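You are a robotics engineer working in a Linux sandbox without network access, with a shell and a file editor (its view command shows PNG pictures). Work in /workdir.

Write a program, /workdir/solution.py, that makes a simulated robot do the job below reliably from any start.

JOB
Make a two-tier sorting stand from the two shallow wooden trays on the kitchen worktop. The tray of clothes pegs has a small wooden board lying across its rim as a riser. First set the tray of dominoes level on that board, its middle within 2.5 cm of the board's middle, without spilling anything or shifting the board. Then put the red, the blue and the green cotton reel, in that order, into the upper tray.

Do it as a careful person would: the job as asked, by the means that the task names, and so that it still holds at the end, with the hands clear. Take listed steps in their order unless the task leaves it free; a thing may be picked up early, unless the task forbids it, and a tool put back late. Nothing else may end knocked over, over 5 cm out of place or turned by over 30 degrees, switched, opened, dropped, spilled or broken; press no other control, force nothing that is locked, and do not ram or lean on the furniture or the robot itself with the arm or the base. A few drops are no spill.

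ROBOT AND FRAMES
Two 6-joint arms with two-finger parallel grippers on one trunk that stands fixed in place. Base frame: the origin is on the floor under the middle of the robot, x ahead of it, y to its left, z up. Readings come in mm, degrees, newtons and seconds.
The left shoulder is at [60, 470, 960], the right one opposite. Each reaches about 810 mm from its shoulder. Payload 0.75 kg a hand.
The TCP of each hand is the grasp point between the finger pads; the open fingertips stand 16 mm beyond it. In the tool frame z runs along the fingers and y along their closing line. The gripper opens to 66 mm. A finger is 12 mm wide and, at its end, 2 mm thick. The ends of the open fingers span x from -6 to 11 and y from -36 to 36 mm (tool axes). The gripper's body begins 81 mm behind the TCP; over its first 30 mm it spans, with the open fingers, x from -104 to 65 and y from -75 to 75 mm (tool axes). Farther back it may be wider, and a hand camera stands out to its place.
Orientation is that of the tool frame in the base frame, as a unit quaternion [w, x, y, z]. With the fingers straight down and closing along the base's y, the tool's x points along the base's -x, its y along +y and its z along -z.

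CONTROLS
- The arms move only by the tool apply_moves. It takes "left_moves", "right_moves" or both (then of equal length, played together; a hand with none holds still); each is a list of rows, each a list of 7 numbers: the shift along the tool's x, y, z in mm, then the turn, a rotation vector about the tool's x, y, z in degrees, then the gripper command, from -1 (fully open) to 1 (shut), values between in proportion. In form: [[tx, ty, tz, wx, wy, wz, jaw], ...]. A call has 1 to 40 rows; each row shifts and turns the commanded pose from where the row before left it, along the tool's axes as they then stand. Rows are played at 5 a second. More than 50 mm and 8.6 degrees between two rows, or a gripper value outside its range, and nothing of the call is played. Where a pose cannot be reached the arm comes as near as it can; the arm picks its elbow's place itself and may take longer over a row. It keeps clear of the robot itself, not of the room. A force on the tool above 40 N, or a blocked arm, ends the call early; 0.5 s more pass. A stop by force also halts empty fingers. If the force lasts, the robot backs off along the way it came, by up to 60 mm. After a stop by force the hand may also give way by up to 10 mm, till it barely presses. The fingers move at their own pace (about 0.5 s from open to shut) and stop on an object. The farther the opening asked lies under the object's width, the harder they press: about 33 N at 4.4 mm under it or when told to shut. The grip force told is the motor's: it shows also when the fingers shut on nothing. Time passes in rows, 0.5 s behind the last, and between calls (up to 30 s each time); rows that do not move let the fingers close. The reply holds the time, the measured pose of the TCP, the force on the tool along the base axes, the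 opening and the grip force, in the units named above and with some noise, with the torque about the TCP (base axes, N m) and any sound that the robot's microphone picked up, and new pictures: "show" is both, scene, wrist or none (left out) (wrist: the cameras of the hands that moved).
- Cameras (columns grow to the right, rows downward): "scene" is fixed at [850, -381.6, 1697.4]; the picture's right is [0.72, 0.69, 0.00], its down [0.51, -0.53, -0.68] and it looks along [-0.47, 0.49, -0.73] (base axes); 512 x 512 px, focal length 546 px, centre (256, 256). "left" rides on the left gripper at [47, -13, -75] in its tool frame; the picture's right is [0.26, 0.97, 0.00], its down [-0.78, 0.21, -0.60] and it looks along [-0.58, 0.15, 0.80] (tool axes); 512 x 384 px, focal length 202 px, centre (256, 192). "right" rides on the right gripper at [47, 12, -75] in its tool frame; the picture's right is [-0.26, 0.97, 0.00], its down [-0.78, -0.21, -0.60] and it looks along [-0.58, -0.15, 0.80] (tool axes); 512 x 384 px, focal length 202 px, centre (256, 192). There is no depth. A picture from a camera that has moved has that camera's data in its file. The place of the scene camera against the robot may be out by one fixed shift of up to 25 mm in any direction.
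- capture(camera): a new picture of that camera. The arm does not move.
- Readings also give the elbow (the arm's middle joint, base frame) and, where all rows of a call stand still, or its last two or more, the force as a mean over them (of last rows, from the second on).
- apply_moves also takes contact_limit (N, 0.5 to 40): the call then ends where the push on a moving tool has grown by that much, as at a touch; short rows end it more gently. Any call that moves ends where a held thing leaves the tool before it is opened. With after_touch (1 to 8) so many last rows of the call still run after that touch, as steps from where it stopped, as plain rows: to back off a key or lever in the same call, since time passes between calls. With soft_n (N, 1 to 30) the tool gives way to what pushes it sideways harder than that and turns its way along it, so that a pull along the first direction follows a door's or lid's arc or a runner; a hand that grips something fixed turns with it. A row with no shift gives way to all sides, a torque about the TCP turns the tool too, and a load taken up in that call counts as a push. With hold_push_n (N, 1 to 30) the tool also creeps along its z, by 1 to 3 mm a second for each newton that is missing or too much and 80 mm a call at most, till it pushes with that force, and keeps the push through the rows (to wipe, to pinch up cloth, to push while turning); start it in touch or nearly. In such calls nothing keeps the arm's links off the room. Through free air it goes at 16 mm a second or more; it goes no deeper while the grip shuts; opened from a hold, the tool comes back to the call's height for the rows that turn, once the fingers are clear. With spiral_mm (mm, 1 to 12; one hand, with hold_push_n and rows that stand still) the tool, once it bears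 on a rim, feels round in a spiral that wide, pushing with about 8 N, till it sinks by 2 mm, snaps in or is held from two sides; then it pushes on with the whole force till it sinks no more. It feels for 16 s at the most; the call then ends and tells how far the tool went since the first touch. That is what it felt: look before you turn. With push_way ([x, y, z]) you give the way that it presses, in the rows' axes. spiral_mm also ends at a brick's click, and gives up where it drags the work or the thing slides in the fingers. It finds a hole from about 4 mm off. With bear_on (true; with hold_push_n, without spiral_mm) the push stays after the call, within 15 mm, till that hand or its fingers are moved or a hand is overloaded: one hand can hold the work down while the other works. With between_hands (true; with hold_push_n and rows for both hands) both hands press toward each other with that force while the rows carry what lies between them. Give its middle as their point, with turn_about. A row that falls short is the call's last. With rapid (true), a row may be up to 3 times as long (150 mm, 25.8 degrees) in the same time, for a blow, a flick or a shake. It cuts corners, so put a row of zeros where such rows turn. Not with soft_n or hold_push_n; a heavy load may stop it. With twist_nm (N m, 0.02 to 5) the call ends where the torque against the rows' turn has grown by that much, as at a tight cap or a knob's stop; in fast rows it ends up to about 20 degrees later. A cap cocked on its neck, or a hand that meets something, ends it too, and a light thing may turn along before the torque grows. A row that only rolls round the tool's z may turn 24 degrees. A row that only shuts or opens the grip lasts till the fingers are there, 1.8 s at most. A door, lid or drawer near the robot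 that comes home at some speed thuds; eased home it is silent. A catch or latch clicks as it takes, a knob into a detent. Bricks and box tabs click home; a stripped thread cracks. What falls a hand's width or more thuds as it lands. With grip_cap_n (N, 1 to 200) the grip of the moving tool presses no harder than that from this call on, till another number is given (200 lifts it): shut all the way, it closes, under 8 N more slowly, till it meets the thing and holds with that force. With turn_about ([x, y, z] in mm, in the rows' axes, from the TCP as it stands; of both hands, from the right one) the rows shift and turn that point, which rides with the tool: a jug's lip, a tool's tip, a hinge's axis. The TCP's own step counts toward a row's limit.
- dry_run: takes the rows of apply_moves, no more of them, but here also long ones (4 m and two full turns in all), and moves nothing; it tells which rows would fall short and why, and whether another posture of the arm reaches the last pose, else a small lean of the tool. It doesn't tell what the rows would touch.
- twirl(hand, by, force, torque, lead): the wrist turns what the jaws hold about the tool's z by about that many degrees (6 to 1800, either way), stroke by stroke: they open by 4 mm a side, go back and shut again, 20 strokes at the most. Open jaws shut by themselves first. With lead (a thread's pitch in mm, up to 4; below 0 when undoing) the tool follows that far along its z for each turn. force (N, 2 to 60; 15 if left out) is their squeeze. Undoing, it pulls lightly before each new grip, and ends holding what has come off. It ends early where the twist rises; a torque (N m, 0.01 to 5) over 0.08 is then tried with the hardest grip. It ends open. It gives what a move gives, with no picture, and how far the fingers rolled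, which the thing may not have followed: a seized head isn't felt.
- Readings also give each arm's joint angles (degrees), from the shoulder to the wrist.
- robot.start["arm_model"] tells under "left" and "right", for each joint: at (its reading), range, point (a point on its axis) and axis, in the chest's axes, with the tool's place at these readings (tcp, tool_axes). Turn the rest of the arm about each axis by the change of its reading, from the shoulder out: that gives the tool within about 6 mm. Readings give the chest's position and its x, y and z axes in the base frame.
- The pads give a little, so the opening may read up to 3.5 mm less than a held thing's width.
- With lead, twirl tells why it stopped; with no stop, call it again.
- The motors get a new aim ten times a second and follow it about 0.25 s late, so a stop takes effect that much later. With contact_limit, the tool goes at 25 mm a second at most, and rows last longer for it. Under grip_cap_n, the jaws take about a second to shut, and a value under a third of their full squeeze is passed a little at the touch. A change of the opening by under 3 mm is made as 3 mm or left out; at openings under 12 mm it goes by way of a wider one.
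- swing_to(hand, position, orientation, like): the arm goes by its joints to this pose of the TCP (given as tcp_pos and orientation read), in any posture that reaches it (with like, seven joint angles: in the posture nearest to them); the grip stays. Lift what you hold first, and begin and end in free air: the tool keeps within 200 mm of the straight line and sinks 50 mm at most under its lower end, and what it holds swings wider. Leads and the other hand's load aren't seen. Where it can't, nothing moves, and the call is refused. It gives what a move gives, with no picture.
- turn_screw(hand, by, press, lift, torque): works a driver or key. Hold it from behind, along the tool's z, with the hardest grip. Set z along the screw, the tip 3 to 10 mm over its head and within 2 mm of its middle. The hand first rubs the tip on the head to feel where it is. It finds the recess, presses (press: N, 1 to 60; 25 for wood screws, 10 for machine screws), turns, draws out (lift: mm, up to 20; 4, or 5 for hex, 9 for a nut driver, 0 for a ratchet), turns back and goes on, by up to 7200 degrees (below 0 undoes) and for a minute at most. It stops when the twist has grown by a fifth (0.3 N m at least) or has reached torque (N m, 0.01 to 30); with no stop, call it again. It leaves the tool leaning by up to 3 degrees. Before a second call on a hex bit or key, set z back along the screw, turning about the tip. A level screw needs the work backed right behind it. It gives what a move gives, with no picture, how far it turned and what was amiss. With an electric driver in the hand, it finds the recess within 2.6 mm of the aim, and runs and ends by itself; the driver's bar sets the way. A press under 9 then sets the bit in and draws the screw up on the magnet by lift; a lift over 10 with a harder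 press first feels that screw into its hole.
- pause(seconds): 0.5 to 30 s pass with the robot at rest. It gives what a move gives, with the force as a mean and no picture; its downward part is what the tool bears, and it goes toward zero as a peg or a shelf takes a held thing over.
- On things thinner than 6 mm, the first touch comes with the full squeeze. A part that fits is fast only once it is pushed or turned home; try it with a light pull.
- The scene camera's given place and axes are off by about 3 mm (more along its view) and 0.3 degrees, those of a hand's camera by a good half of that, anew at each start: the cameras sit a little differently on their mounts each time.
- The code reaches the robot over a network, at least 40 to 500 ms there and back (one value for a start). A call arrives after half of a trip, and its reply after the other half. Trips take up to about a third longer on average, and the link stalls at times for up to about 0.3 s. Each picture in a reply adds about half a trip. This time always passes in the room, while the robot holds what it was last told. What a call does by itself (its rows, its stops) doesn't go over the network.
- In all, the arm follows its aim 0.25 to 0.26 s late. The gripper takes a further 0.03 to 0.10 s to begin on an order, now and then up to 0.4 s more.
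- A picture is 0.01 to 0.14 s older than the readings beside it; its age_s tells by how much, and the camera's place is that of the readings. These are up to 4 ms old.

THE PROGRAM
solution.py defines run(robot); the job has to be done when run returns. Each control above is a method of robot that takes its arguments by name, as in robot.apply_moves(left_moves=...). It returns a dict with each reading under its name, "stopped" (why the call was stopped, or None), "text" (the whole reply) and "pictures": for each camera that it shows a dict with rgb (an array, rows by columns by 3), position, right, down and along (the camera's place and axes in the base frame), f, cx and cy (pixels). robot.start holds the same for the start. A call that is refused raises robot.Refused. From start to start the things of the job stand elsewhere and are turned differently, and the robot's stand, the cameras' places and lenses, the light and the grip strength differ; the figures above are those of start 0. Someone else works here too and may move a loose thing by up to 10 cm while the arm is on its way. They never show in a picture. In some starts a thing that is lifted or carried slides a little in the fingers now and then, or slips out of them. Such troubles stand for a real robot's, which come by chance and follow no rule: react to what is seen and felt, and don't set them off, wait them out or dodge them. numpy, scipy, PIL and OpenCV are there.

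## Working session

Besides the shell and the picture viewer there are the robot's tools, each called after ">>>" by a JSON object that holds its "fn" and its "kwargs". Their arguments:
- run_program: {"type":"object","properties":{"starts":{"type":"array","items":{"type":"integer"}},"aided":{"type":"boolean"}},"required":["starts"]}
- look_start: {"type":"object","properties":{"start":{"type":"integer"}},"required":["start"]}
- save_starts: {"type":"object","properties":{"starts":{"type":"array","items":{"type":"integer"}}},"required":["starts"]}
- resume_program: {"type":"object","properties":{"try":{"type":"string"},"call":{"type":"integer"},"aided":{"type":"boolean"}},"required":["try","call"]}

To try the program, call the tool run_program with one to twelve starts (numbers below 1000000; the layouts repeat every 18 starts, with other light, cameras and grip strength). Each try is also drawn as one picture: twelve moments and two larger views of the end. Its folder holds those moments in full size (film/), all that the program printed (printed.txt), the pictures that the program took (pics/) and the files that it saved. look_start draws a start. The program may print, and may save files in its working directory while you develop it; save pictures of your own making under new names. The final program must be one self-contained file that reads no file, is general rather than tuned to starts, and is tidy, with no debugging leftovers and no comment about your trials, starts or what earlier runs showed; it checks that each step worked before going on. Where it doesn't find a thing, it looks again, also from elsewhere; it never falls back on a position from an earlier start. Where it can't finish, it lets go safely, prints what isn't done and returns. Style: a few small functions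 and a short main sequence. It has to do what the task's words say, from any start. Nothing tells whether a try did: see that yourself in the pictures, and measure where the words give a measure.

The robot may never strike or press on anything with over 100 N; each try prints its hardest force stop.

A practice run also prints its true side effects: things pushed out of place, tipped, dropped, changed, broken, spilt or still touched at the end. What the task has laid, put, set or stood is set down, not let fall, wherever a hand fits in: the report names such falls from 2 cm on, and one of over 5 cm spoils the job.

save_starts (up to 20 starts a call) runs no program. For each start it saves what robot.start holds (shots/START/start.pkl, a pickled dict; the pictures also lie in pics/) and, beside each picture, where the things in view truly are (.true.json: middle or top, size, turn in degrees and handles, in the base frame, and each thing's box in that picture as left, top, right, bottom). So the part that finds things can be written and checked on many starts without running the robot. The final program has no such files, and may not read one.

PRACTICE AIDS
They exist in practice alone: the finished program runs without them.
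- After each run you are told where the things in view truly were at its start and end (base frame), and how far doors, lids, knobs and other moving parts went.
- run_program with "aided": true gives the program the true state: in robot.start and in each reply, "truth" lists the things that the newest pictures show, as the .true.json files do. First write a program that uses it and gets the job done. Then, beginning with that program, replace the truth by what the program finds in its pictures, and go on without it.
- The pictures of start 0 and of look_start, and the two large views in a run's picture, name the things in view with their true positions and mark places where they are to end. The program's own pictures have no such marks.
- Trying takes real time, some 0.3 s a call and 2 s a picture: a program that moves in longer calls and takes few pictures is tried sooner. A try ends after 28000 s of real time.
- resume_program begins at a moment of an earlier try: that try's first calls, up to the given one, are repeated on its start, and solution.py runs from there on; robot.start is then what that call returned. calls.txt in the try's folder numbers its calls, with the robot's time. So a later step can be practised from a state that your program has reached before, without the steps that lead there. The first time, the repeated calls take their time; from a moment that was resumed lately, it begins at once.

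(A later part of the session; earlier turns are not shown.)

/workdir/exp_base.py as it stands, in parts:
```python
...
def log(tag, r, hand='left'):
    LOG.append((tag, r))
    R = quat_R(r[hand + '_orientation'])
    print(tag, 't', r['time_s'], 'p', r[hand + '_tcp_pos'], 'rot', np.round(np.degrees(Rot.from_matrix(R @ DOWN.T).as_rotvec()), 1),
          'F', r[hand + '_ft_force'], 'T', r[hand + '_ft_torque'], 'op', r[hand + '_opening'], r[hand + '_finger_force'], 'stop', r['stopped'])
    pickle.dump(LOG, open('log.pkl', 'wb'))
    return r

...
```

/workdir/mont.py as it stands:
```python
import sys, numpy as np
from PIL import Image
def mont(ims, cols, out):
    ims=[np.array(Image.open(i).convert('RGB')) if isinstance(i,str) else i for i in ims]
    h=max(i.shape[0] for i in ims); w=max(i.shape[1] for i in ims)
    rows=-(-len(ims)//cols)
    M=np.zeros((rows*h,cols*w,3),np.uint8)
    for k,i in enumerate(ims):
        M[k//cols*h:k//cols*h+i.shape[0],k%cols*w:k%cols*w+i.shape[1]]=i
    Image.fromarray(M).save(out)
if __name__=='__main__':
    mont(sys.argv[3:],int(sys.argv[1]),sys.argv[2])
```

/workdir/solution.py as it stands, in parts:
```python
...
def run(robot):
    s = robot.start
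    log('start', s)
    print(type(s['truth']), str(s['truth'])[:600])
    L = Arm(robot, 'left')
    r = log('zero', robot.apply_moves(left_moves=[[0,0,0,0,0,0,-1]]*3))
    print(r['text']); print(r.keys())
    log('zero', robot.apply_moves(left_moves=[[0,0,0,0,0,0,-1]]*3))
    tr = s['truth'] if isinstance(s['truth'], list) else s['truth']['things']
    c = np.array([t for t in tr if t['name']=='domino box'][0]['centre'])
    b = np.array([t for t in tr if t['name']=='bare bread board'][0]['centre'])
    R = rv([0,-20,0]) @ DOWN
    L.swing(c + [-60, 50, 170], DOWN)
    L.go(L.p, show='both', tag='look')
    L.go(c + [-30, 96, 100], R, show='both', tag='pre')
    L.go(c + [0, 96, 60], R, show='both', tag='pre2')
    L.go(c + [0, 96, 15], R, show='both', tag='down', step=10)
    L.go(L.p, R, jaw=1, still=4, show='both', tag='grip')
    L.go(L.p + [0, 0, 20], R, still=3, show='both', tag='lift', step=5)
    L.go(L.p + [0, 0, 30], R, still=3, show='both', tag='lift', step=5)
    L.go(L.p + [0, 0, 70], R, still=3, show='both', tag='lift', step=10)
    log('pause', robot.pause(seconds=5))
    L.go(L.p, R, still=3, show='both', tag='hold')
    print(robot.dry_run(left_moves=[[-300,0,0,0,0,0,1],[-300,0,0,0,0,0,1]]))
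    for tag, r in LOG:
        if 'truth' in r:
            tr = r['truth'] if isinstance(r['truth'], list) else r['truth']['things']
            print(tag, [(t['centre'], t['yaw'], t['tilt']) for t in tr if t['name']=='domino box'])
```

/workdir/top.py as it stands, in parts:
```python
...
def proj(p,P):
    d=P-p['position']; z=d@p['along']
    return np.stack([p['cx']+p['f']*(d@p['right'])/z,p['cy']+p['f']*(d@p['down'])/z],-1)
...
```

View /workdir/dbg/a.png

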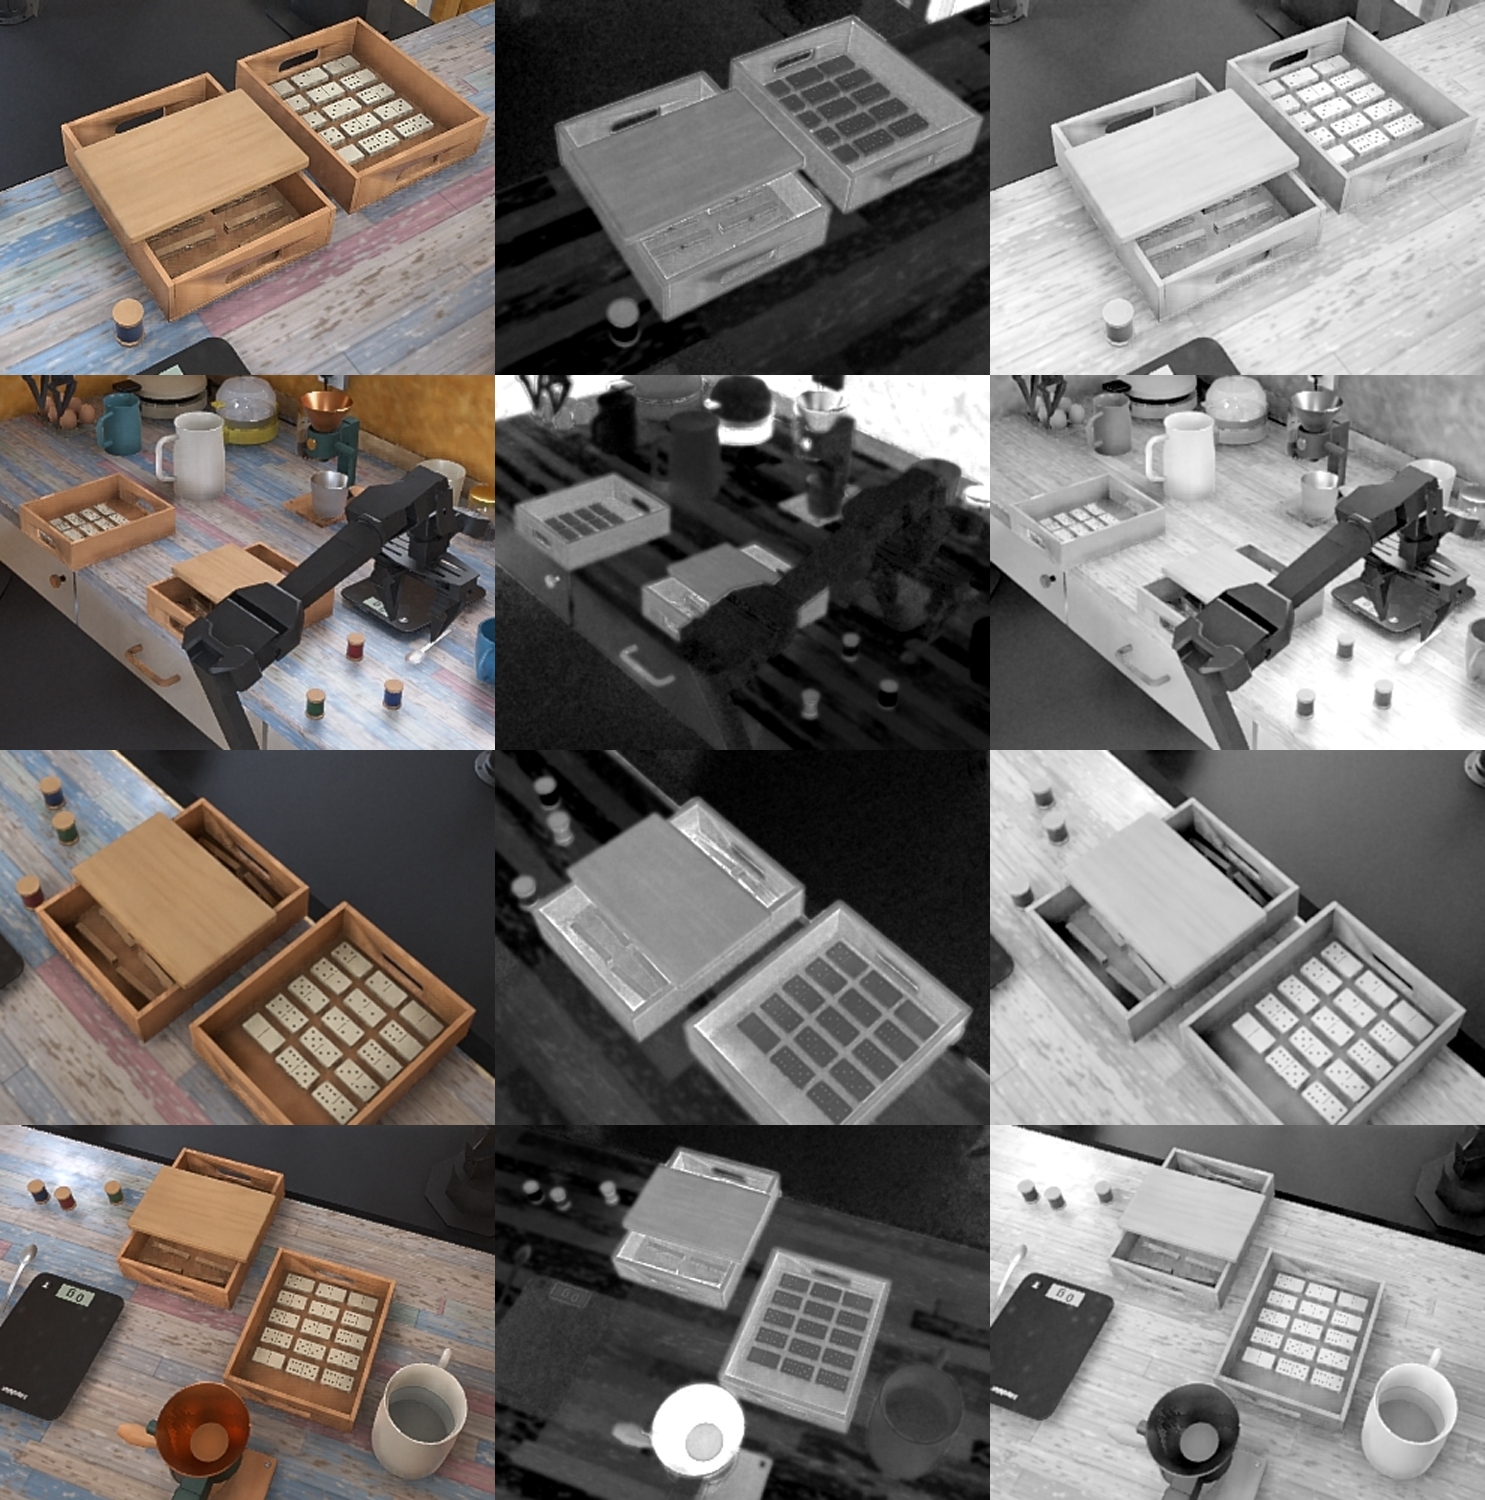

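```bash
mkdir -p /workdir/src; cd /workdir; cat > src/a_geometry.py <<'EOF'
import itertools

import cv2
import numpy as np
from scipy.spatial.transform import Rotation

# Lengths are in mm and angles in degrees. A pose is a 4 x 4 matrix; the origin of a thing is the middle of its foot.
WORKTOP = 905.0
TRAY = np.array([240.0, 200.0, 60.0])
PEG_TRAY = np.array([260.0, 200.0, 60.0])
BOARD = np.array([140.0, 220.0, 16.0])
WALL, FLOOR, DOMINO = 7.0, 5.0, 8.0
REEL_RADIUS, REEL_HEIGHT = 15.0, 38.0
UP = np.array([0.0, 0.0, 1.0])


# ---------------------------------------------------------------- geometry

def turn(x=0.0, y=0.0, z=0.0):
    return Rotation.from_rotvec([x, y, z], degrees=True).as_matrix()


def turn_of(axes):
    return Rotation.from_matrix(axes).as_rotvec(degrees=True)


def pose(place=(0, 0, 0), axes=np.eye(3)):
    result = np.eye(4)
    result[:3, :3], result[:3, 3] = axes, place
    return result


def moved(frame, shift=(0, 0, 0), rotation=(0, 0, 0)):
    """The pose shifted along the base axes and turned about its own origin."""
    return pose(frame[:3, 3] + shift, turn(*rotation) @ frame[:3, :3])


def carry(frame, points):
    return np.asarray(points) @ frame[:3, :3].T + frame[:3, 3]


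def yaw_of(frame):
    return np.degrees(np.arctan2(frame[1, 0], frame[0, 0]))


def tilt_of(frame):
    return np.degrees(np.arccos(np.clip(frame[2, 2], -1, 1)))


def levelled(frame):
    return pose(frame[:3, 3], turn(z=yaw_of(frame)))


def unit(vectors):
    return vectors / (np.linalg.norm(vectors, axis=-1, keepdims=True) + 1e-9)


def grid(*axes):
    return np.array(list(itertools.product(*axes)), float)


def slab(size, foot=0.0):
    return [np.array([[-size[0] / 2, -size[1] / 2, foot], [size[0] / 2, size[1] / 2, foot + size[2]]])]


def tray_boxes(size):
    x, y, z = size[0] / 2, size[1] / 2, size[2]
    walls = [[[-x, -y, 0], [WALL - x, y, z]], [[x - WALL, -y, 0], [x, y, z]],
             [[-x, -y, 0], [x, WALL - y, z]], [[-x, y - WALL, 0], [x, y, z]]]
    return [np.array(wall) for wall in walls] + slab([size[0], size[1], FLOOR])


def edge_points(box, rings=(0, 1), posts=True, spacing=6.0):
    """Points along the edges of a box, each with the direction of its edge."""
    points = []
    for axis in range(3 if posts else 2):
        ticks = [[box[0][i], box[1][i]] for i in range(3)]
        ticks[2] = [box[k][2] for k in rings]
        ticks[axis] = np.arange(box[0][axis] + 8, box[1][axis] - 7, spacing)
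        points += [[*point, *np.eye(3)[axis]] for point in grid(*ticks)]
    return np.array(points)


def tray_shape(size):
    inner = slab(size - [2 * WALL, 2 * WALL, 0])[0]
    return tray_boxes(size), np.vstack([edge_points(slab(size)[0]), edge_points(inner, rings=(1,), posts=False)])


def joined(lower, upper, lift):
    rise = np.array([0, 0, lift])
    return lower[0] + [box + rise for box in upper[0]], np.vstack([lower[1], upper[1] + [*rise, 0, 0, 0]])


# A shape is a list of solid boxes and an array of edge points.
TRAY_SHAPE = tray_shape(TRAY)
PEG_SHAPE = tray_shape(PEG_TRAY)
BOARD_SHAPE = (slab(BOARD), edge_points(slab(BOARD)[0], posts=False))
BASE_SHAPE = joined(PEG_SHAPE, BOARD_SHAPE, PEG_TRAY[2])
RISER_TOP = PEG_TRAY[2] + BOARD[2]


def first_hits(bodies, eye, rays):
    """How far each ray runs before it meets one of the (shape, pose) bodies, and whether it lands on a top face."""
    depth, on_top = np.full(len(rays), np.inf), np.zeros(len(rays), bool)
    for (boxes, _), frame in bodies:
        start, way = (eye - frame[:3, 3]) @ frame[:3, :3], rays @ frame[:3, :3] + 1e-12
        for box in boxes:
            low, high = (box[0] - start) / way, (box[1] - start) / way
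            enter = np.minimum(low, high)
            near = enter.max(1)
            hit = (near > 0) & (near < np.maximum(low, high).min(1)) & (near < depth)
            depth[hit], on_top[hit] = near[hit], (enter.argmax(1) == 2)[hit] & (box[1][2] - box[0][2] > FLOOR + 1)
    return depth, on_top

EOF
cat > src/b_vision.py <<'EOF'

# ---------------------------------------------------------------- pictures

class View:
    """A picture with its camera."""

    def __init__(self, picture):
        self.eye = np.array(picture['position'], float)
        self.axes = np.array([picture['right'], picture['down'], picture['along']], float).T
        self.focal = picture['f']
        self.centre = np.array([picture['cx'], picture['cy']]) - 0.5
        self.rgb = np.asarray(picture['rgb'], np.float32)
        self.logs = np.log(cv2.GaussianBlur(self.rgb, (0, 0), 0.7) + 12)
        self.yellow = self.rgb @ np.float32([1, 1, -2])

    def project(self, points):
        local = (points - self.eye) @ self.axes
        return self.centre + self.focal * local[..., :2] / np.maximum(local[..., 2:], 1.0)

    def rays(self, pixels):
        flat = (pixels - self.centre) / self.focal
        return unit(np.concatenate([flat, np.ones_like(flat[..., :1])], -1) @ self.axes.T)

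    def inside(self, pixels, margin=3):
        return np.all((pixels > margin) & (pixels < np.array(self.rgb.shape[1::-1]) - 1 - margin), -1)

    def scale(self, point):
        """Pixels per mm at that point."""
        return self.focal / np.linalg.norm(point - self.eye)


def sample(image, pixels):
    flat = np.ascontiguousarray(pixels, np.float32).reshape(-1, pixels.shape[-2], 2)
    parts = [cv2.remap(image, flat[i:i + 30000], None, cv2.INTER_LINEAR, borderMode=cv2.BORDER_REPLICATE)
             for i in range(0, len(flat), 30000)]
    return np.concatenate(parts).reshape(pixels.shape[:-1] + image.shape[2:])


def visible_edges(view, shape, frame, others):
    """The edge points that the camera sees, and for each the way in the picture in which the wood gets paler."""
    points = carry(frame, shape[1][:, :3])
    pixels = view.project(points)
    along = unit(view.project(points + shape[1][:, 3:] @ frame[:3, :3].T) - pixels)
    across = along[:, ::-1] * [1, -1]
    distance = np.linalg.norm(points - view.eye, axis=1)
    step = across * (view.focal / distance)[:, None] * 0.6
    rank, nearest = [], np.inf
    for side in (1, -1):
        depth, on_top = first_hits([(shape, frame), *others], view.eye, view.rays(pixels + side * step))
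        rank.append(np.isfinite(depth) + on_top * 1.0)
        nearest = np.minimum(nearest, depth)
    sign = np.sign(rank[0] - rank[1])
    keep = (sign != 0) & (abs(nearest - distance) < 5) & view.inside(pixels)
    return shape[1][keep, :3], (across * sign[:, None])[keep]


def edge_offsets(view, pixels, normals, reach):
    """For each point the offset along its normal of the best edge within reach, and that edge's strength."""
    steps = np.arange(-reach - 1.5, reach + 1.6, 0.5)
    line = pixels[:, None] + steps[:, None] * normals[:, None]
    beside = (normals[:, ::-1] * [1, -1])[:, None]
    colours = np.mean([sample(view.rgb, line + k * beside) for k in (-1, 0, 1)], 0)
    change = colours[:, 4:] - colours[:, :-4]
    rise = change @ [1, 1, -2]
    strength = np.where(rise > 0, np.sqrt(abs(rise) * np.linalg.norm(change, axis=2)), 0)
    steps = steps[2:-2]
    peak = (strength[:, 1:-1] >= strength[:, :-2]) & (strength[:, 1:-1] > strength[:, 2:])
    merit = np.sqrt(strength[:, 1:-1]) * peak * np.exp(-0.5 * (steps[1:-1] / reach) ** 2)
    best, rows = merit.argmax(1) + 1, np.arange(len(pixels))
    before, at, after = (strength[rows, best + k] for k in (-1, 0, 1))
    fraction = np.clip(0.5 * (before - after) / (before - 2 * at + after - 1e-6), -0.5, 0.5)
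    return steps[best] + 0.5 * fraction, at * (merit.max(1) > 0)


def refine(view, shape, guess, others, slack):
    """Draws the pose onto the picture's edges. slack is how far the guess may be out: x, y, z and the turns about
    them. Gives the pose, the share of the unhidden edge points that fit it, and their number."""
    frame, total = guess, np.zeros(6)
    for reach in (8, 6, 4, 3, 2, 2):
        points, normals = visible_edges(view, shape, frame, others)
        if len(points) < 20:
            return guess, 0.0, 0
        reach = max(2, round(reach * view.scale(frame[:3, 3])))
        pixels = view.project(carry(frame, points))
        offsets, strength = edge_offsets(view, pixels, normals, reach)
        slopes = np.array([((view.project(carry(moved(frame, d[:3], d[3:]), points)) - pixels) * normals).sum(1) / 0.1
                           for d in np.eye(6) * 0.1]).T
        step, prior = np.zeros(6), np.diag(4 / np.square(slack))
        for _ in range(5):
            weight = np.minimum(strength / 25, 1) / (1 + ((offsets - slopes @ step) / (0.25 * reach)) ** 2)
            step = np.linalg.solve(slopes.T * weight @ slopes + prior, slopes.T @ (weight * offsets) - prior @ total)
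        frame, total = moved(frame, step[:3], step[3:]), total + step
    fitting = (abs(offsets - slopes @ step) < 1) & (strength > 5)
    unhidden = sample(view.rgb, pixels + 1.5 * normals).max(1) > 65
    return frame, (fitting & unhidden).sum() / max(unhidden.sum(), 1), int((fitting & unhidden).sum())


def candidates(view, shape, guess, others, span, yaws, count=4):
    """The few shifts and turns of the guess at which the shape's edges match the picture best."""
    scale = view.scale(guess[:3, 3])
    smooth = cv2.GaussianBlur(view.yellow, (0, 0), 2.0 * scale)
    ticks = np.arange(-span, span + 1, 5.0)
    shifts, found = grid(ticks, ticks, [0]), []
    for yaw in yaws:
        frame = moved(guess, rotation=(0, 0, yaw))
        points, normals = (part[::2] for part in visible_edges(view, shape, frame, others))
        if len(points) < 10:
            continue
        pixels = view.project(carry(frame, points) + shifts[:, None])
        rise = sample(smooth, pixels + 3 * scale * normals) - sample(smooth, pixels - 3 * scale * normals)
        score = (np.clip(rise / 30, -0.5, 1) * view.inside(pixels)).mean(1).reshape(len(ticks), -1)
        peaks = np.flatnonzero(score >= cv2.dilate(score, np.ones((3, 3))))
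        found += [(score.flat[i], moved(frame, shifts[i])) for i in peaks[np.argsort(-score.flat[peaks])[:count]]]
    return [frame for _, frame in sorted(found, key=lambda item: -item[0])[:count]]


def locate(view, shape, guess, others=(), span=20, yaws=(0,), slack=(30, 30, 30, 0.3, 0.3, 10)):
    fits = [refine(view, shape, start, others, slack) for start in candidates(view, shape, guess, others, span, yaws)]
    return max(fits, key=lambda fit: fit[1] * fit[2], default=(guess, 0.0, 0))

EOF
cat > dev.py <<'EOF'
import pickle, json, glob, sys, time
import numpy as np, cv2
from mont import mont
for f in sorted(glob.glob('/workdir/src/[a-y]_*.py')):
    exec(compile(open(f).read(), f, 'exec'))
np.set_printoptions(precision=1, suppress=True, linewidth=200)
def load_start(i):
    s=pickle.load(open(f'/workdir/shots/{i}/start.pkl','rb'))
    T={}
    for c in ['scene','left','right']:
        for t in json.load(open(f'/workdir/shots/{i}/pics/000_{c}.true.json'))['things']:
            T[(t['name'],tuple(t['centre']))]=t
    return s,list(T.values())
def true_poses(T):
    d=[t for t in T if t['name']=='domino box'][0]; b=[t for t in T if t['name']=='bare bread board'][0]
    return pose(np.array(d['centre'])-[0,0,30],turn(z=d['yaw']+90)), pose(np.array(b['centre'])-[0,0,68],turn(z=b['yaw']+90))
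def draw(view, bodies, k=2, others=(), im=None):
    if im is None: im=cv2.resize(view.rgb.astype(np.uint8),None,fx=k,fy=k,interpolation=cv2.INTER_CUBIC)
    for j,(sh,fr) in enumerate(bodies):
        pts,nr=visible_edges(view,sh,fr,[b for i,b in enumerate(bodies) if i!=j]+list(others))
        if len(pts)==0: continue
        px=view.project(carry(fr,pts)); off,st=edge_offsets(view,px,nr,2)
        for p,o,s in zip(px,off,st):
            cv2.circle(im,tuple(np.round(((p+.5)*k-.5)*16).astype(int)),16,(0,255,0) if abs(o)<1 and s>5 else (255,0,0),-1,shift=4)
    return im
def load_pic(d,n,c):
    from PIL import Image
    p=json.load(open(f'{d}/pics/{n:03d}_{c}.json')); p['rgb']=np.array(Image.open(f'{d}/pics/{n:03d}_{c}.png').convert('RGB')); return p
EOF
cat > t1.py <<'EOF'
from dev import *
ims=[]
for i in range(18):
    s,T=load_start(i); v=View(s['pictures']['scene']); D,B=true_poses(T)
    t0=time.time()
    b,qb,nb=locate(v,BASE_SHAPE,B,[(TRAY_SHAPE,D)],span=40)
    d,qd,nd=locate(v,TRAY_SHAPE,D,[(BASE_SHAPE,b)],span=40)
    print(i,'base',(b-B)[:3,3],turn_of(b[:3,:3]),'%.2f'%qb,nb,'tray',(d-D)[:3,3],turn_of(d[:3,:3]),'%.2f'%qd,nd,'diff',(d-D-b+B)[:3,3],'%.2f'%(time.time()-t0))
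    if i in (2,6,10,12): ims.append(draw(v,[(BASE_SHAPE,b),(TRAY_SHAPE,d)])[250:950,:900])
mont(ims,2,'dbg/a.png')
EOF
python3 t1.py
```

```text
0 base [-6.4 18.7  4.1] [ 0.1  0.1 -0.2] 0.81 295 tray [-5.7 19.6  3.7] [ 0.   0.  -0.1] 0.94 266 diff [ 0.7  0.9 -0.5] 0.16
1 base [-21.5  13.2   3. ] [ 0.   0.2 -0.3] 0.89 306 tray [-19.7  14.    4.6] [-0.1  0.1 -0.2] 0.95 335 diff [1.7 0.8 1.6] 0.15
2 base [11.2 -6.6  7. ] [ 0.1  0.  -0.2] 0.93 261 tray [11.1 -7.8 10.3] [ 0.1  0.  -0.2] 0.87 272 diff [-0.1 -1.2  3.3] 0.15
3 base [ 7.9 14.6 -0. ] [ 0.   0.1 -0. ] 0.90 347 tray [ 8.4 15.9  4. ] [0.  0.1 0.1] 0.96 301 diff [0.4 1.3 4. ] 0.15
4 base [-3.3 -7.8 -1.1] [ 0.   0.2 -0.1] 0.91 346 tray [-1.8 -7.8  0.2] [-0.   0.2 -0.1] 0.90 318 diff [ 1.6 -0.   1.3] 0.15
5 base [13.1  1.8 -1. ] [ 0.   0.  -0.1] 0.87 307 tray [13.6  5.1  3.4] [0.  0.1 0. ] 0.94 288 diff [0.5 3.3 4.4] 0.15
6 base [-12.6 -16.7   8.3] [ 0.   0.1 -0.2] 0.89 335 tray [-10.6 -17.2  10.7] [ 0.   0.2 -0.2] 0.91 296 diff [ 2.  -0.5  2.3] 0.15
7 base [ 1.3 12.1  7.1] [-0.   0.1  0.1] 0.89 293 tray [ 0.8 11.9  6.8] [-0.1 -0.   0. ] 0.82 173 diff [-0.5 -0.2 -0.2] 0.15
8 base [-15.1  14.6  -0.8] [0.  0.2 0.2] 0.91 347 tray [-14.5  15.7   3.5] [0.  0.1 0.2] 0.94 297 diff [0.5 1.2 4.3] 0.15
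9 base [14.2  2.4  7.5] [0.1 0.2 0.2] 0.96 363 tray [14.3  2.6  8.5] [0.  0.1 0.2] 0.92 299 diff [0.1 0.1 1. ] 0.16
10 base [14.4 23.2 -6. ] [-0.   0.   0.3] 0.91 202 tray [ 6.8 15.4  2.7] [ 0.  -0.1 -0. ] 0.73 256 diff [-7.5 -7.8  8.6] 0.17
11 base [-13.1 -11.8   8.4] [0.1 0.1 0.2] 0.91 314 tray [-12.3 -11.1  10.9] [0.1 0.1 0.1] 0.93 329 diff [0.8 0.7 2.5] 0.18
12 base [11.8  8.8  5.6] [-0.   0.2  0.1] 0.91 324 tray [12.2 10.7  9.5] [-0.   0.1  0.1] 0.93 330 diff [0.5 1.9 3.9] 0.19
13 base [-15.    5.1  -2.6] [-0.   0.1 -0.1] 0.93 356 tray [-14.3   6.8   0.5] [-0.   0.1  0. ] 0.96 296 diff [0.7 1.8 3.1] 0.18
14 base [ -9.  -11.9  -1.8] [ 0.1  0.1 -0.1] 0.88 337 tray [-7.5 -8.1  3.2] [-0.   0.1 -0. ] 0.91 321 diff [1.5 3.8 5.1] 0.19
15 base [ -8.9 -16.7   1.4] [-0.   0.1 -0.2] 0.89 338 tray [ -7.1 -17.5   2.9] [-0.1  0.1 -0.2] 0.92 288 diff [ 1.8 -0.8  1.5] 0.17
16 base [  2.4 -20.5  -0.6] [-0.  -0.   0.1] 0.93 310 tray [  1.2 -19.6   1.5] [ 0.  -0.1  0.1] 0.88 278 diff [-1.1  0.9  2.1] 0.17
17 base [-25.2  -7.6   5.8] [-0.   0.1 -0.1] 0.88 334 tray [-22.4  -5.8   9.3] [-0.  0. -0.] 0.95 294 diff [2.8 1.8 3.5] 0.18
```

View /workdir/dbg/a.png

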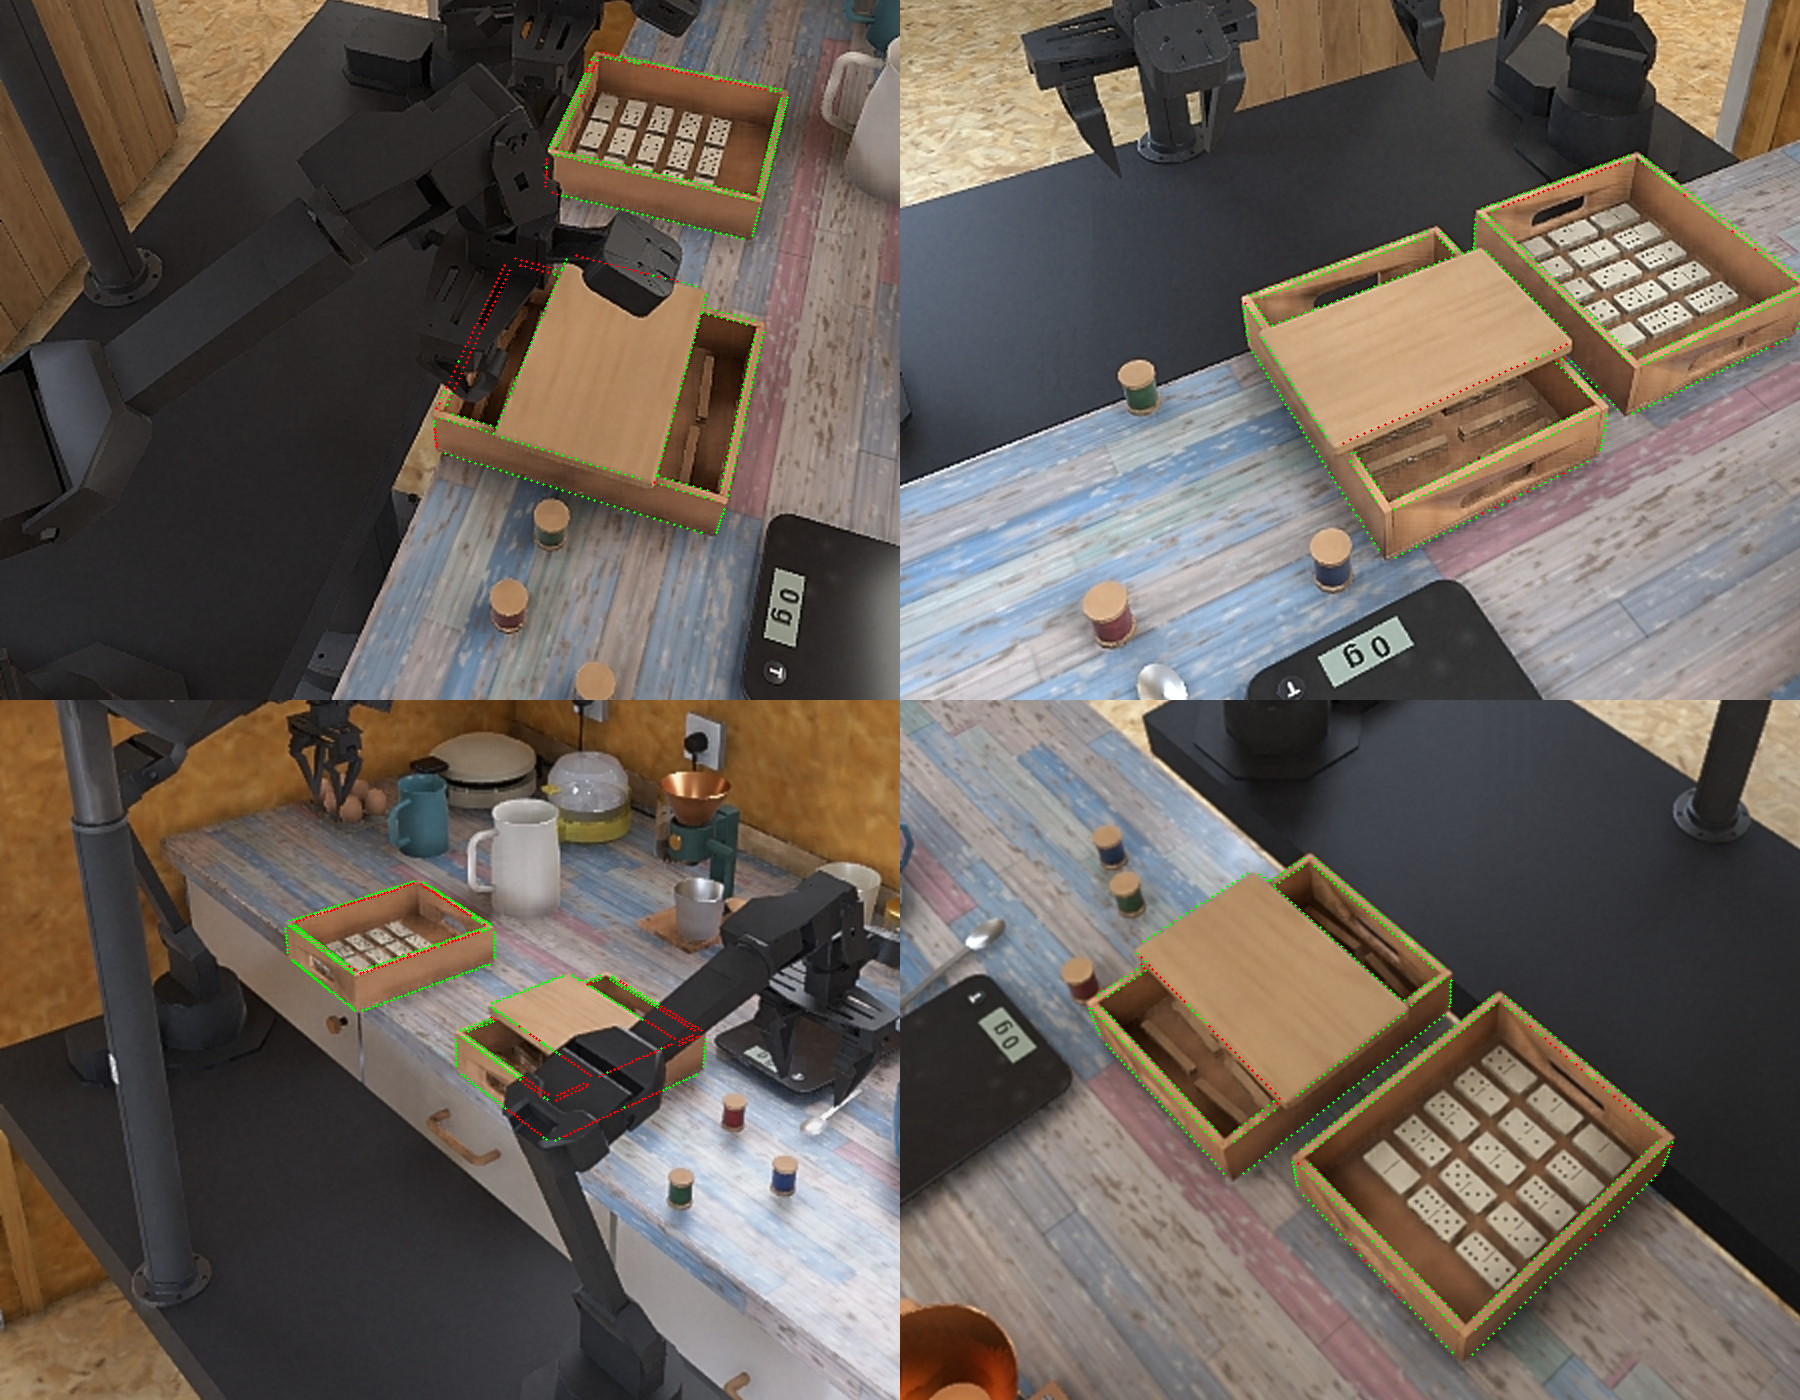

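```bash
cd /workdir; cat > t2.py <<'EOF'
from dev import *
def quat_R(q): return Rotation.from_quat([q[1],q[2],q[3],q[0]]).as_matrix()
def err(r,hand,fit,truth):
    Tr=pose(r[hand+'_tcp_pos'],quat_R(r[hand+'_orientation']))
    Tt=truth@np.linalg.inv(fit)@Tr
    return 'dp %s drot(base) %s'%((Tt-Tr)[:3,3],turn_of(Tt[:3,:3]@Tr[:3,:3].T))
ims=[]
SL=(40,40,40,8,8,8)
L=pickle.load(open('runs/002_start3/log.pkl','rb'))
s,T=load_start(3); D,B=true_poses(T)
for tag,r in L[:8]:
    if 'left' not in r['pictures']: continue
    v=View(r['pictures']['left'])
    d,q,n=locate(v,TRAY_SHAPE,D,[(BASE_SHAPE,B)],span=30,yaws=(-5,0,5),slack=SL)
    print(tag,'%.2f'%q,n,err(r,'left',d,D))
    ims.append(draw(v,[(TRAY_SHAPE,d)],k=1))
for i in range(18):
    s,T=load_start(i); D,B=true_poses(T)
    for hand in ('left','right'):
        v=View(s['pictures'][hand])
        out=[]
        for sh,P,o in ((BASE_SHAPE,B,(TRAY_SHAPE,D)),(TRAY_SHAPE,D,(BASE_SHAPE,B))):
            if hand=='right' and sh is TRAY_SHAPE: continue
            d,q,n=locate(v,sh,P,[o],span=40,yaws=(-5,0,5),slack=SL)
            out.append('%.2f %3d %s'%(q,n,err(s,hand,d,P)) if n>40 else '-')
            if i in (1,2) and sh is BASE_SHAPE: ims.append(draw(v,[(sh,d)],k=1,others=[o]))
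        print(i,hand,' | '.join(out))
mont(ims,3,'dbg/a.png')
EOF
python3 t2.py
```

```text
start 0.98 258 dp [-2.7 -3.3  3.4] drot(base) [-1.8 -0.2  0.9]
look cmd [ 296.  340. 1105.] 0.88 171 dp [-3.7 -2.7  0.6] drot(base) [-1.1 -1.3  1.1]
pre cmd [ 326.  386. 1035.] 0.61 60 dp [ -0.8   3.9 -27. ] drot(base) [ -2.7 -10.3  -1. ]
pre2 cmd [356. 386. 995.] 0.82 46 dp [ 53.3   5.3 -29.7] drot(base) [-2.1 -6.6 -0.4]
down cmd [356. 386. 950.] 0.87 69 dp [-10.2   7.  -14.2] drot(base) [ 1.3 -9.3 -3.2]
0 left - | 0.74  52 dp [ 29.4 -11.7  18.6] drot(base) [2.6 0.8 0.2]
0 right 0.94 182 dp [-10.4  -2.5   2.8] drot(base) [3.9 3.  3.7]
1 left 0.78 188 dp [ 7.   5.1 10.5] drot(base) [ 2.9  2.4 -0.4] | 0.99 269 dp [0.4 6.8 3.9] drot(base) [ 2.2  0.5 -0.4]
1 right 0.97  69 dp [ 6.3 -1.   0.5] drot(base) [-5.  -2.6  2.5]
2 left 0.79 139 dp [ 7.7  0.4 -0.1] drot(base) [-0.8 -0.6  5. ] | 0.92 231 dp [ 3.5 -2.9  1.3] drot(base) [-0.3 -1.3  5.4]
2 right 0.96 123 dp [ 7.3 -3.4  3.1] drot(base) [-1.   0.8  0.5]
3 left 0.68 145 dp [-2.5 -9.2  5.5] drot(base) [ 0.2 -0.2  1.1] | 0.98 258 dp [-2.7 -3.3  3.4] drot(base) [-1.8 -0.2  0.9]
3 right 0.85 112 dp [ 7.  -4.7  1.7] drot(base) [-2.2  0.2 -3.4]
4 left 0.78 183 dp [-2.6 -2.5  1.1] drot(base) [ 0.3 -0.2 -1.1] | 0.96 237 dp [-1.9 -1.5  1.1] drot(base) [-0.3  0.  -1.1]
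4 right 0.76 186 dp [-3.5  0.1  2.5] drot(base) [ 1.4  2.1 -0.8]
5 left 0.99  71 dp [1.4 6.8 8.2] drot(base) [ 1.8  0.3 -2.5] | 0.58 131 dp [ 1.5 47.2 18.5] drot(base) [-5.3  1.  -2.3]
5 right 0.81 220 dp [-0.1  0.9  1.8] drot(base) [1.3 0.6 3. ]
6 left 0.77 188 dp [1.6 3.5 6.2] drot(base) [ 0.  3. -2.] | 0.99 236 dp [0.  5.8 3.7] drot(base) [-0.7  2.4 -2.2]
6 right 0.81 190 dp [-0.5  0.7  0.1] drot(base) [-0.5 -2.   0.1]
7 left 0.77 174 dp [ -7.  -12.7  -7.3] drot(base) [-0.6 -1.4 -2.9] | 1.00 234 dp [-0.5  1.4  1.8] drot(base) [-1.7  1.  -2.9]
7 right 0.85 203 dp [ 2.8 -4.2  5.3] drot(base) [-0.7  0.9  1.2]
8 left 0.81 161 dp [17.9 -5.1 19.8] drot(base) [5.  1.3 2.6] | 0.70 170 dp [ 4.6 18.8 -7.6] drot(base) [ 0.5 -3.1  2.3]
8 right 0.78 142 dp [ 7.6  6.6 10.4] drot(base) [-1.9 -0.3 -3. ]
9 left 0.81 147 dp [ 10.6 -10.7  13. ] drot(base) [3.2 0.7 2.8] | 0.94 273 dp [ 0.9 -5.4  0.4] drot(base) [ 1.6 -2.3  2.7]
9 right 0.90 178 dp [16.7 -0.  12.7] drot(base) [-3.6  0.2 -2.2]
10 left - | 0.65  95 dp [ 21.1  -2.4 -17.5] drot(base) [-4.8  0.7  0.9]
10 right -
11 left - | 0.48  52 dp [ 2.3 -5.5  5.6] drot(base) [-0.4  2.1  1.8]
11 right 0.92 216 dp [ 3.3  0.3 -0.1] drot(base) [-1.6 -0.6 -1. ]
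12 left - | 0.62  74 dp [ 12.2 -16.  -11.3] drot(base) [-1.6 -3.8  1.8]
12 right 0.82 153 dp [ 9.1 -1.  -1.1] drot(base) [ 1.   0.3 -2.4]
13 left 0.74 130 dp [-3.3  9.5 -6.6] drot(base) [-1.6 -0.8  5.1] | 1.00 265 dp [1.6 3.4 3.3] drot(base) [0.2 0.8 5.3]
13 right 0.80 198 dp [-2.2  1.1  1.9] drot(base) [ 0.4 -1.  -7.5]
14 left - | 0.99 161 dp [-0.8  0.1 -1.2] drot(base) [ 1.  -0.2 -0.1]
14 right -
15 left 0.87 222 dp [-6.8 -8.2  5. ] drot(base) [-2.3 -0.1 -1.5] | 0.96 269 dp [-4.7 -5.6  7. ] drot(base) [-3.2  0.5 -1.6]
15 right 0.93 218 dp [ 3.3 -1.3  2.7] drot(base) [-2.6 -1.   4.6]
16 left - | 0.93 111 dp [-0.7  0.2  7.5] drot(base) [ 0.6  2.1 -1.4]
16 right 0.82  79 dp [ 1.1 -3.7  9.9] drot(base) [-2.4 -0.  -4.5]
17 left - | 0.48  52 dp [  8.6 -15.9  17.1] drot(base) [2.  0.9 0.8]
17 right 0.76 171 dp [ 8.8 -7.9  5.1] drot(base) [-0.5  4.   0. ]
```

View /workdir/dbg/a.png

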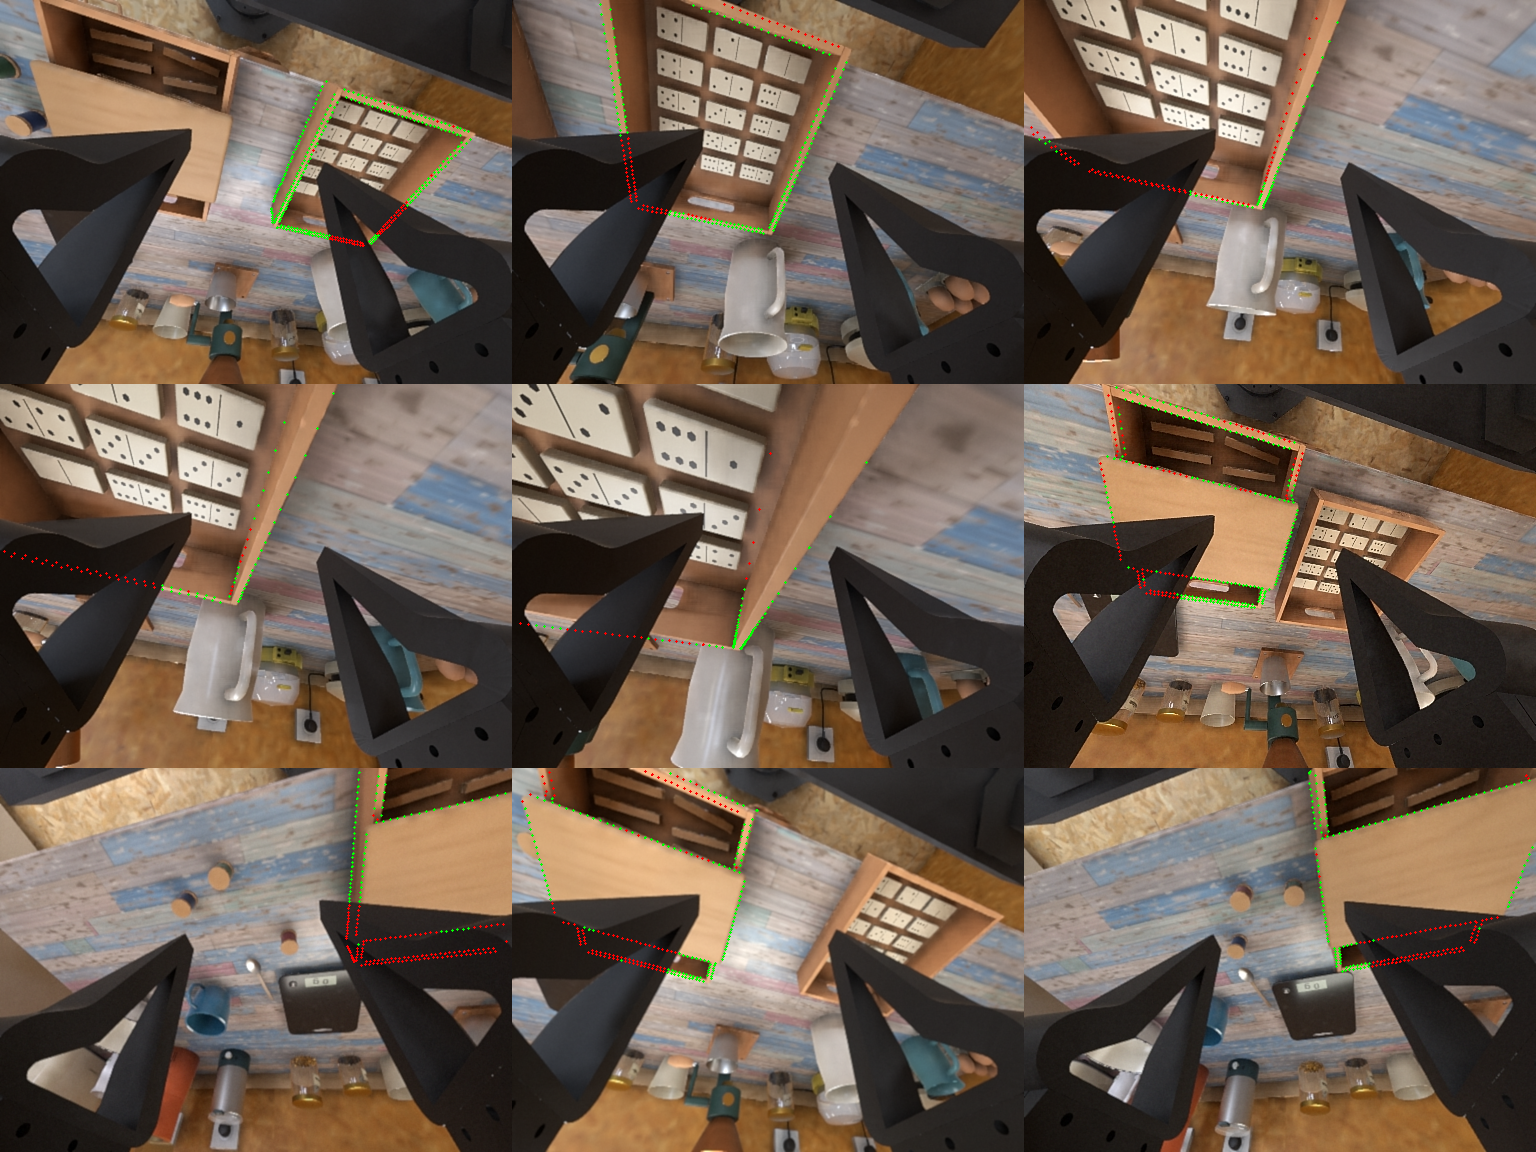

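```bash
cd /workdir; cat > t3.py <<'EOF'
from dev import *
def quat_R(q): return Rotation.from_quat([q[1],q[2],q[3],q[0]]).as_matrix()
ims=[]
for i,hand in [(8,'left'),(16,'right'),(7,'right'),(10,'right'),(6,'right'),(14,'right')]:
    s,T=load_start(i); v=View(s['pictures']['scene']); D,B=true_poses(T)
    d,q,n=locate(v,TRAY_SHAPE,D,[(BASE_SHAPE,B)],span=40)
    Tr=moved(pose(s[hand+'_tcp_pos'],quat_R(s[hand+'_orientation'])),(d-D)[:3,3])
    c=v.project(carry(Tr,[0,0,-70])); k=130*v.scale(Tr[:3,3]); k=250/k
    M=np.float32([[k,0,250-k*c[0]],[0,k,250-k*c[1]]])
    im=cv2.warpAffine((255*(v.rgb/255)**.5).astype(np.uint8),M,(500,500),flags=cv2.INTER_CUBIC)
    def box(lo,hi,col):
        P=grid(*zip(lo,hi)); U=(v.project(carry(Tr,P))-c)*k+250
        for a in range(8):
            for b in range(a):
                if (P[a]!=P[b]).sum()==1: cv2.line(im,tuple(U[a].astype(int)),tuple(U[b].astype(int)),col,1)
    box([-104,-35,-111],[-35,35,-81],(255,0,0)); box([-35,-75,-111],[35,75,-81],(0,255,0)); y=12 if hand=='right' else -13
    box([35,y-15,-105],[65,y+15,-75],(255,255,0)); box([-6,33,0],[11,36,16],(0,255,255)); box([-6,-36,0],[11,-33,16],(0,255,255))
    ims.append(im)
mont(ims,3,'dbg/a.png')
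EOF
python3 t3.py
```

```text
(no output)
```

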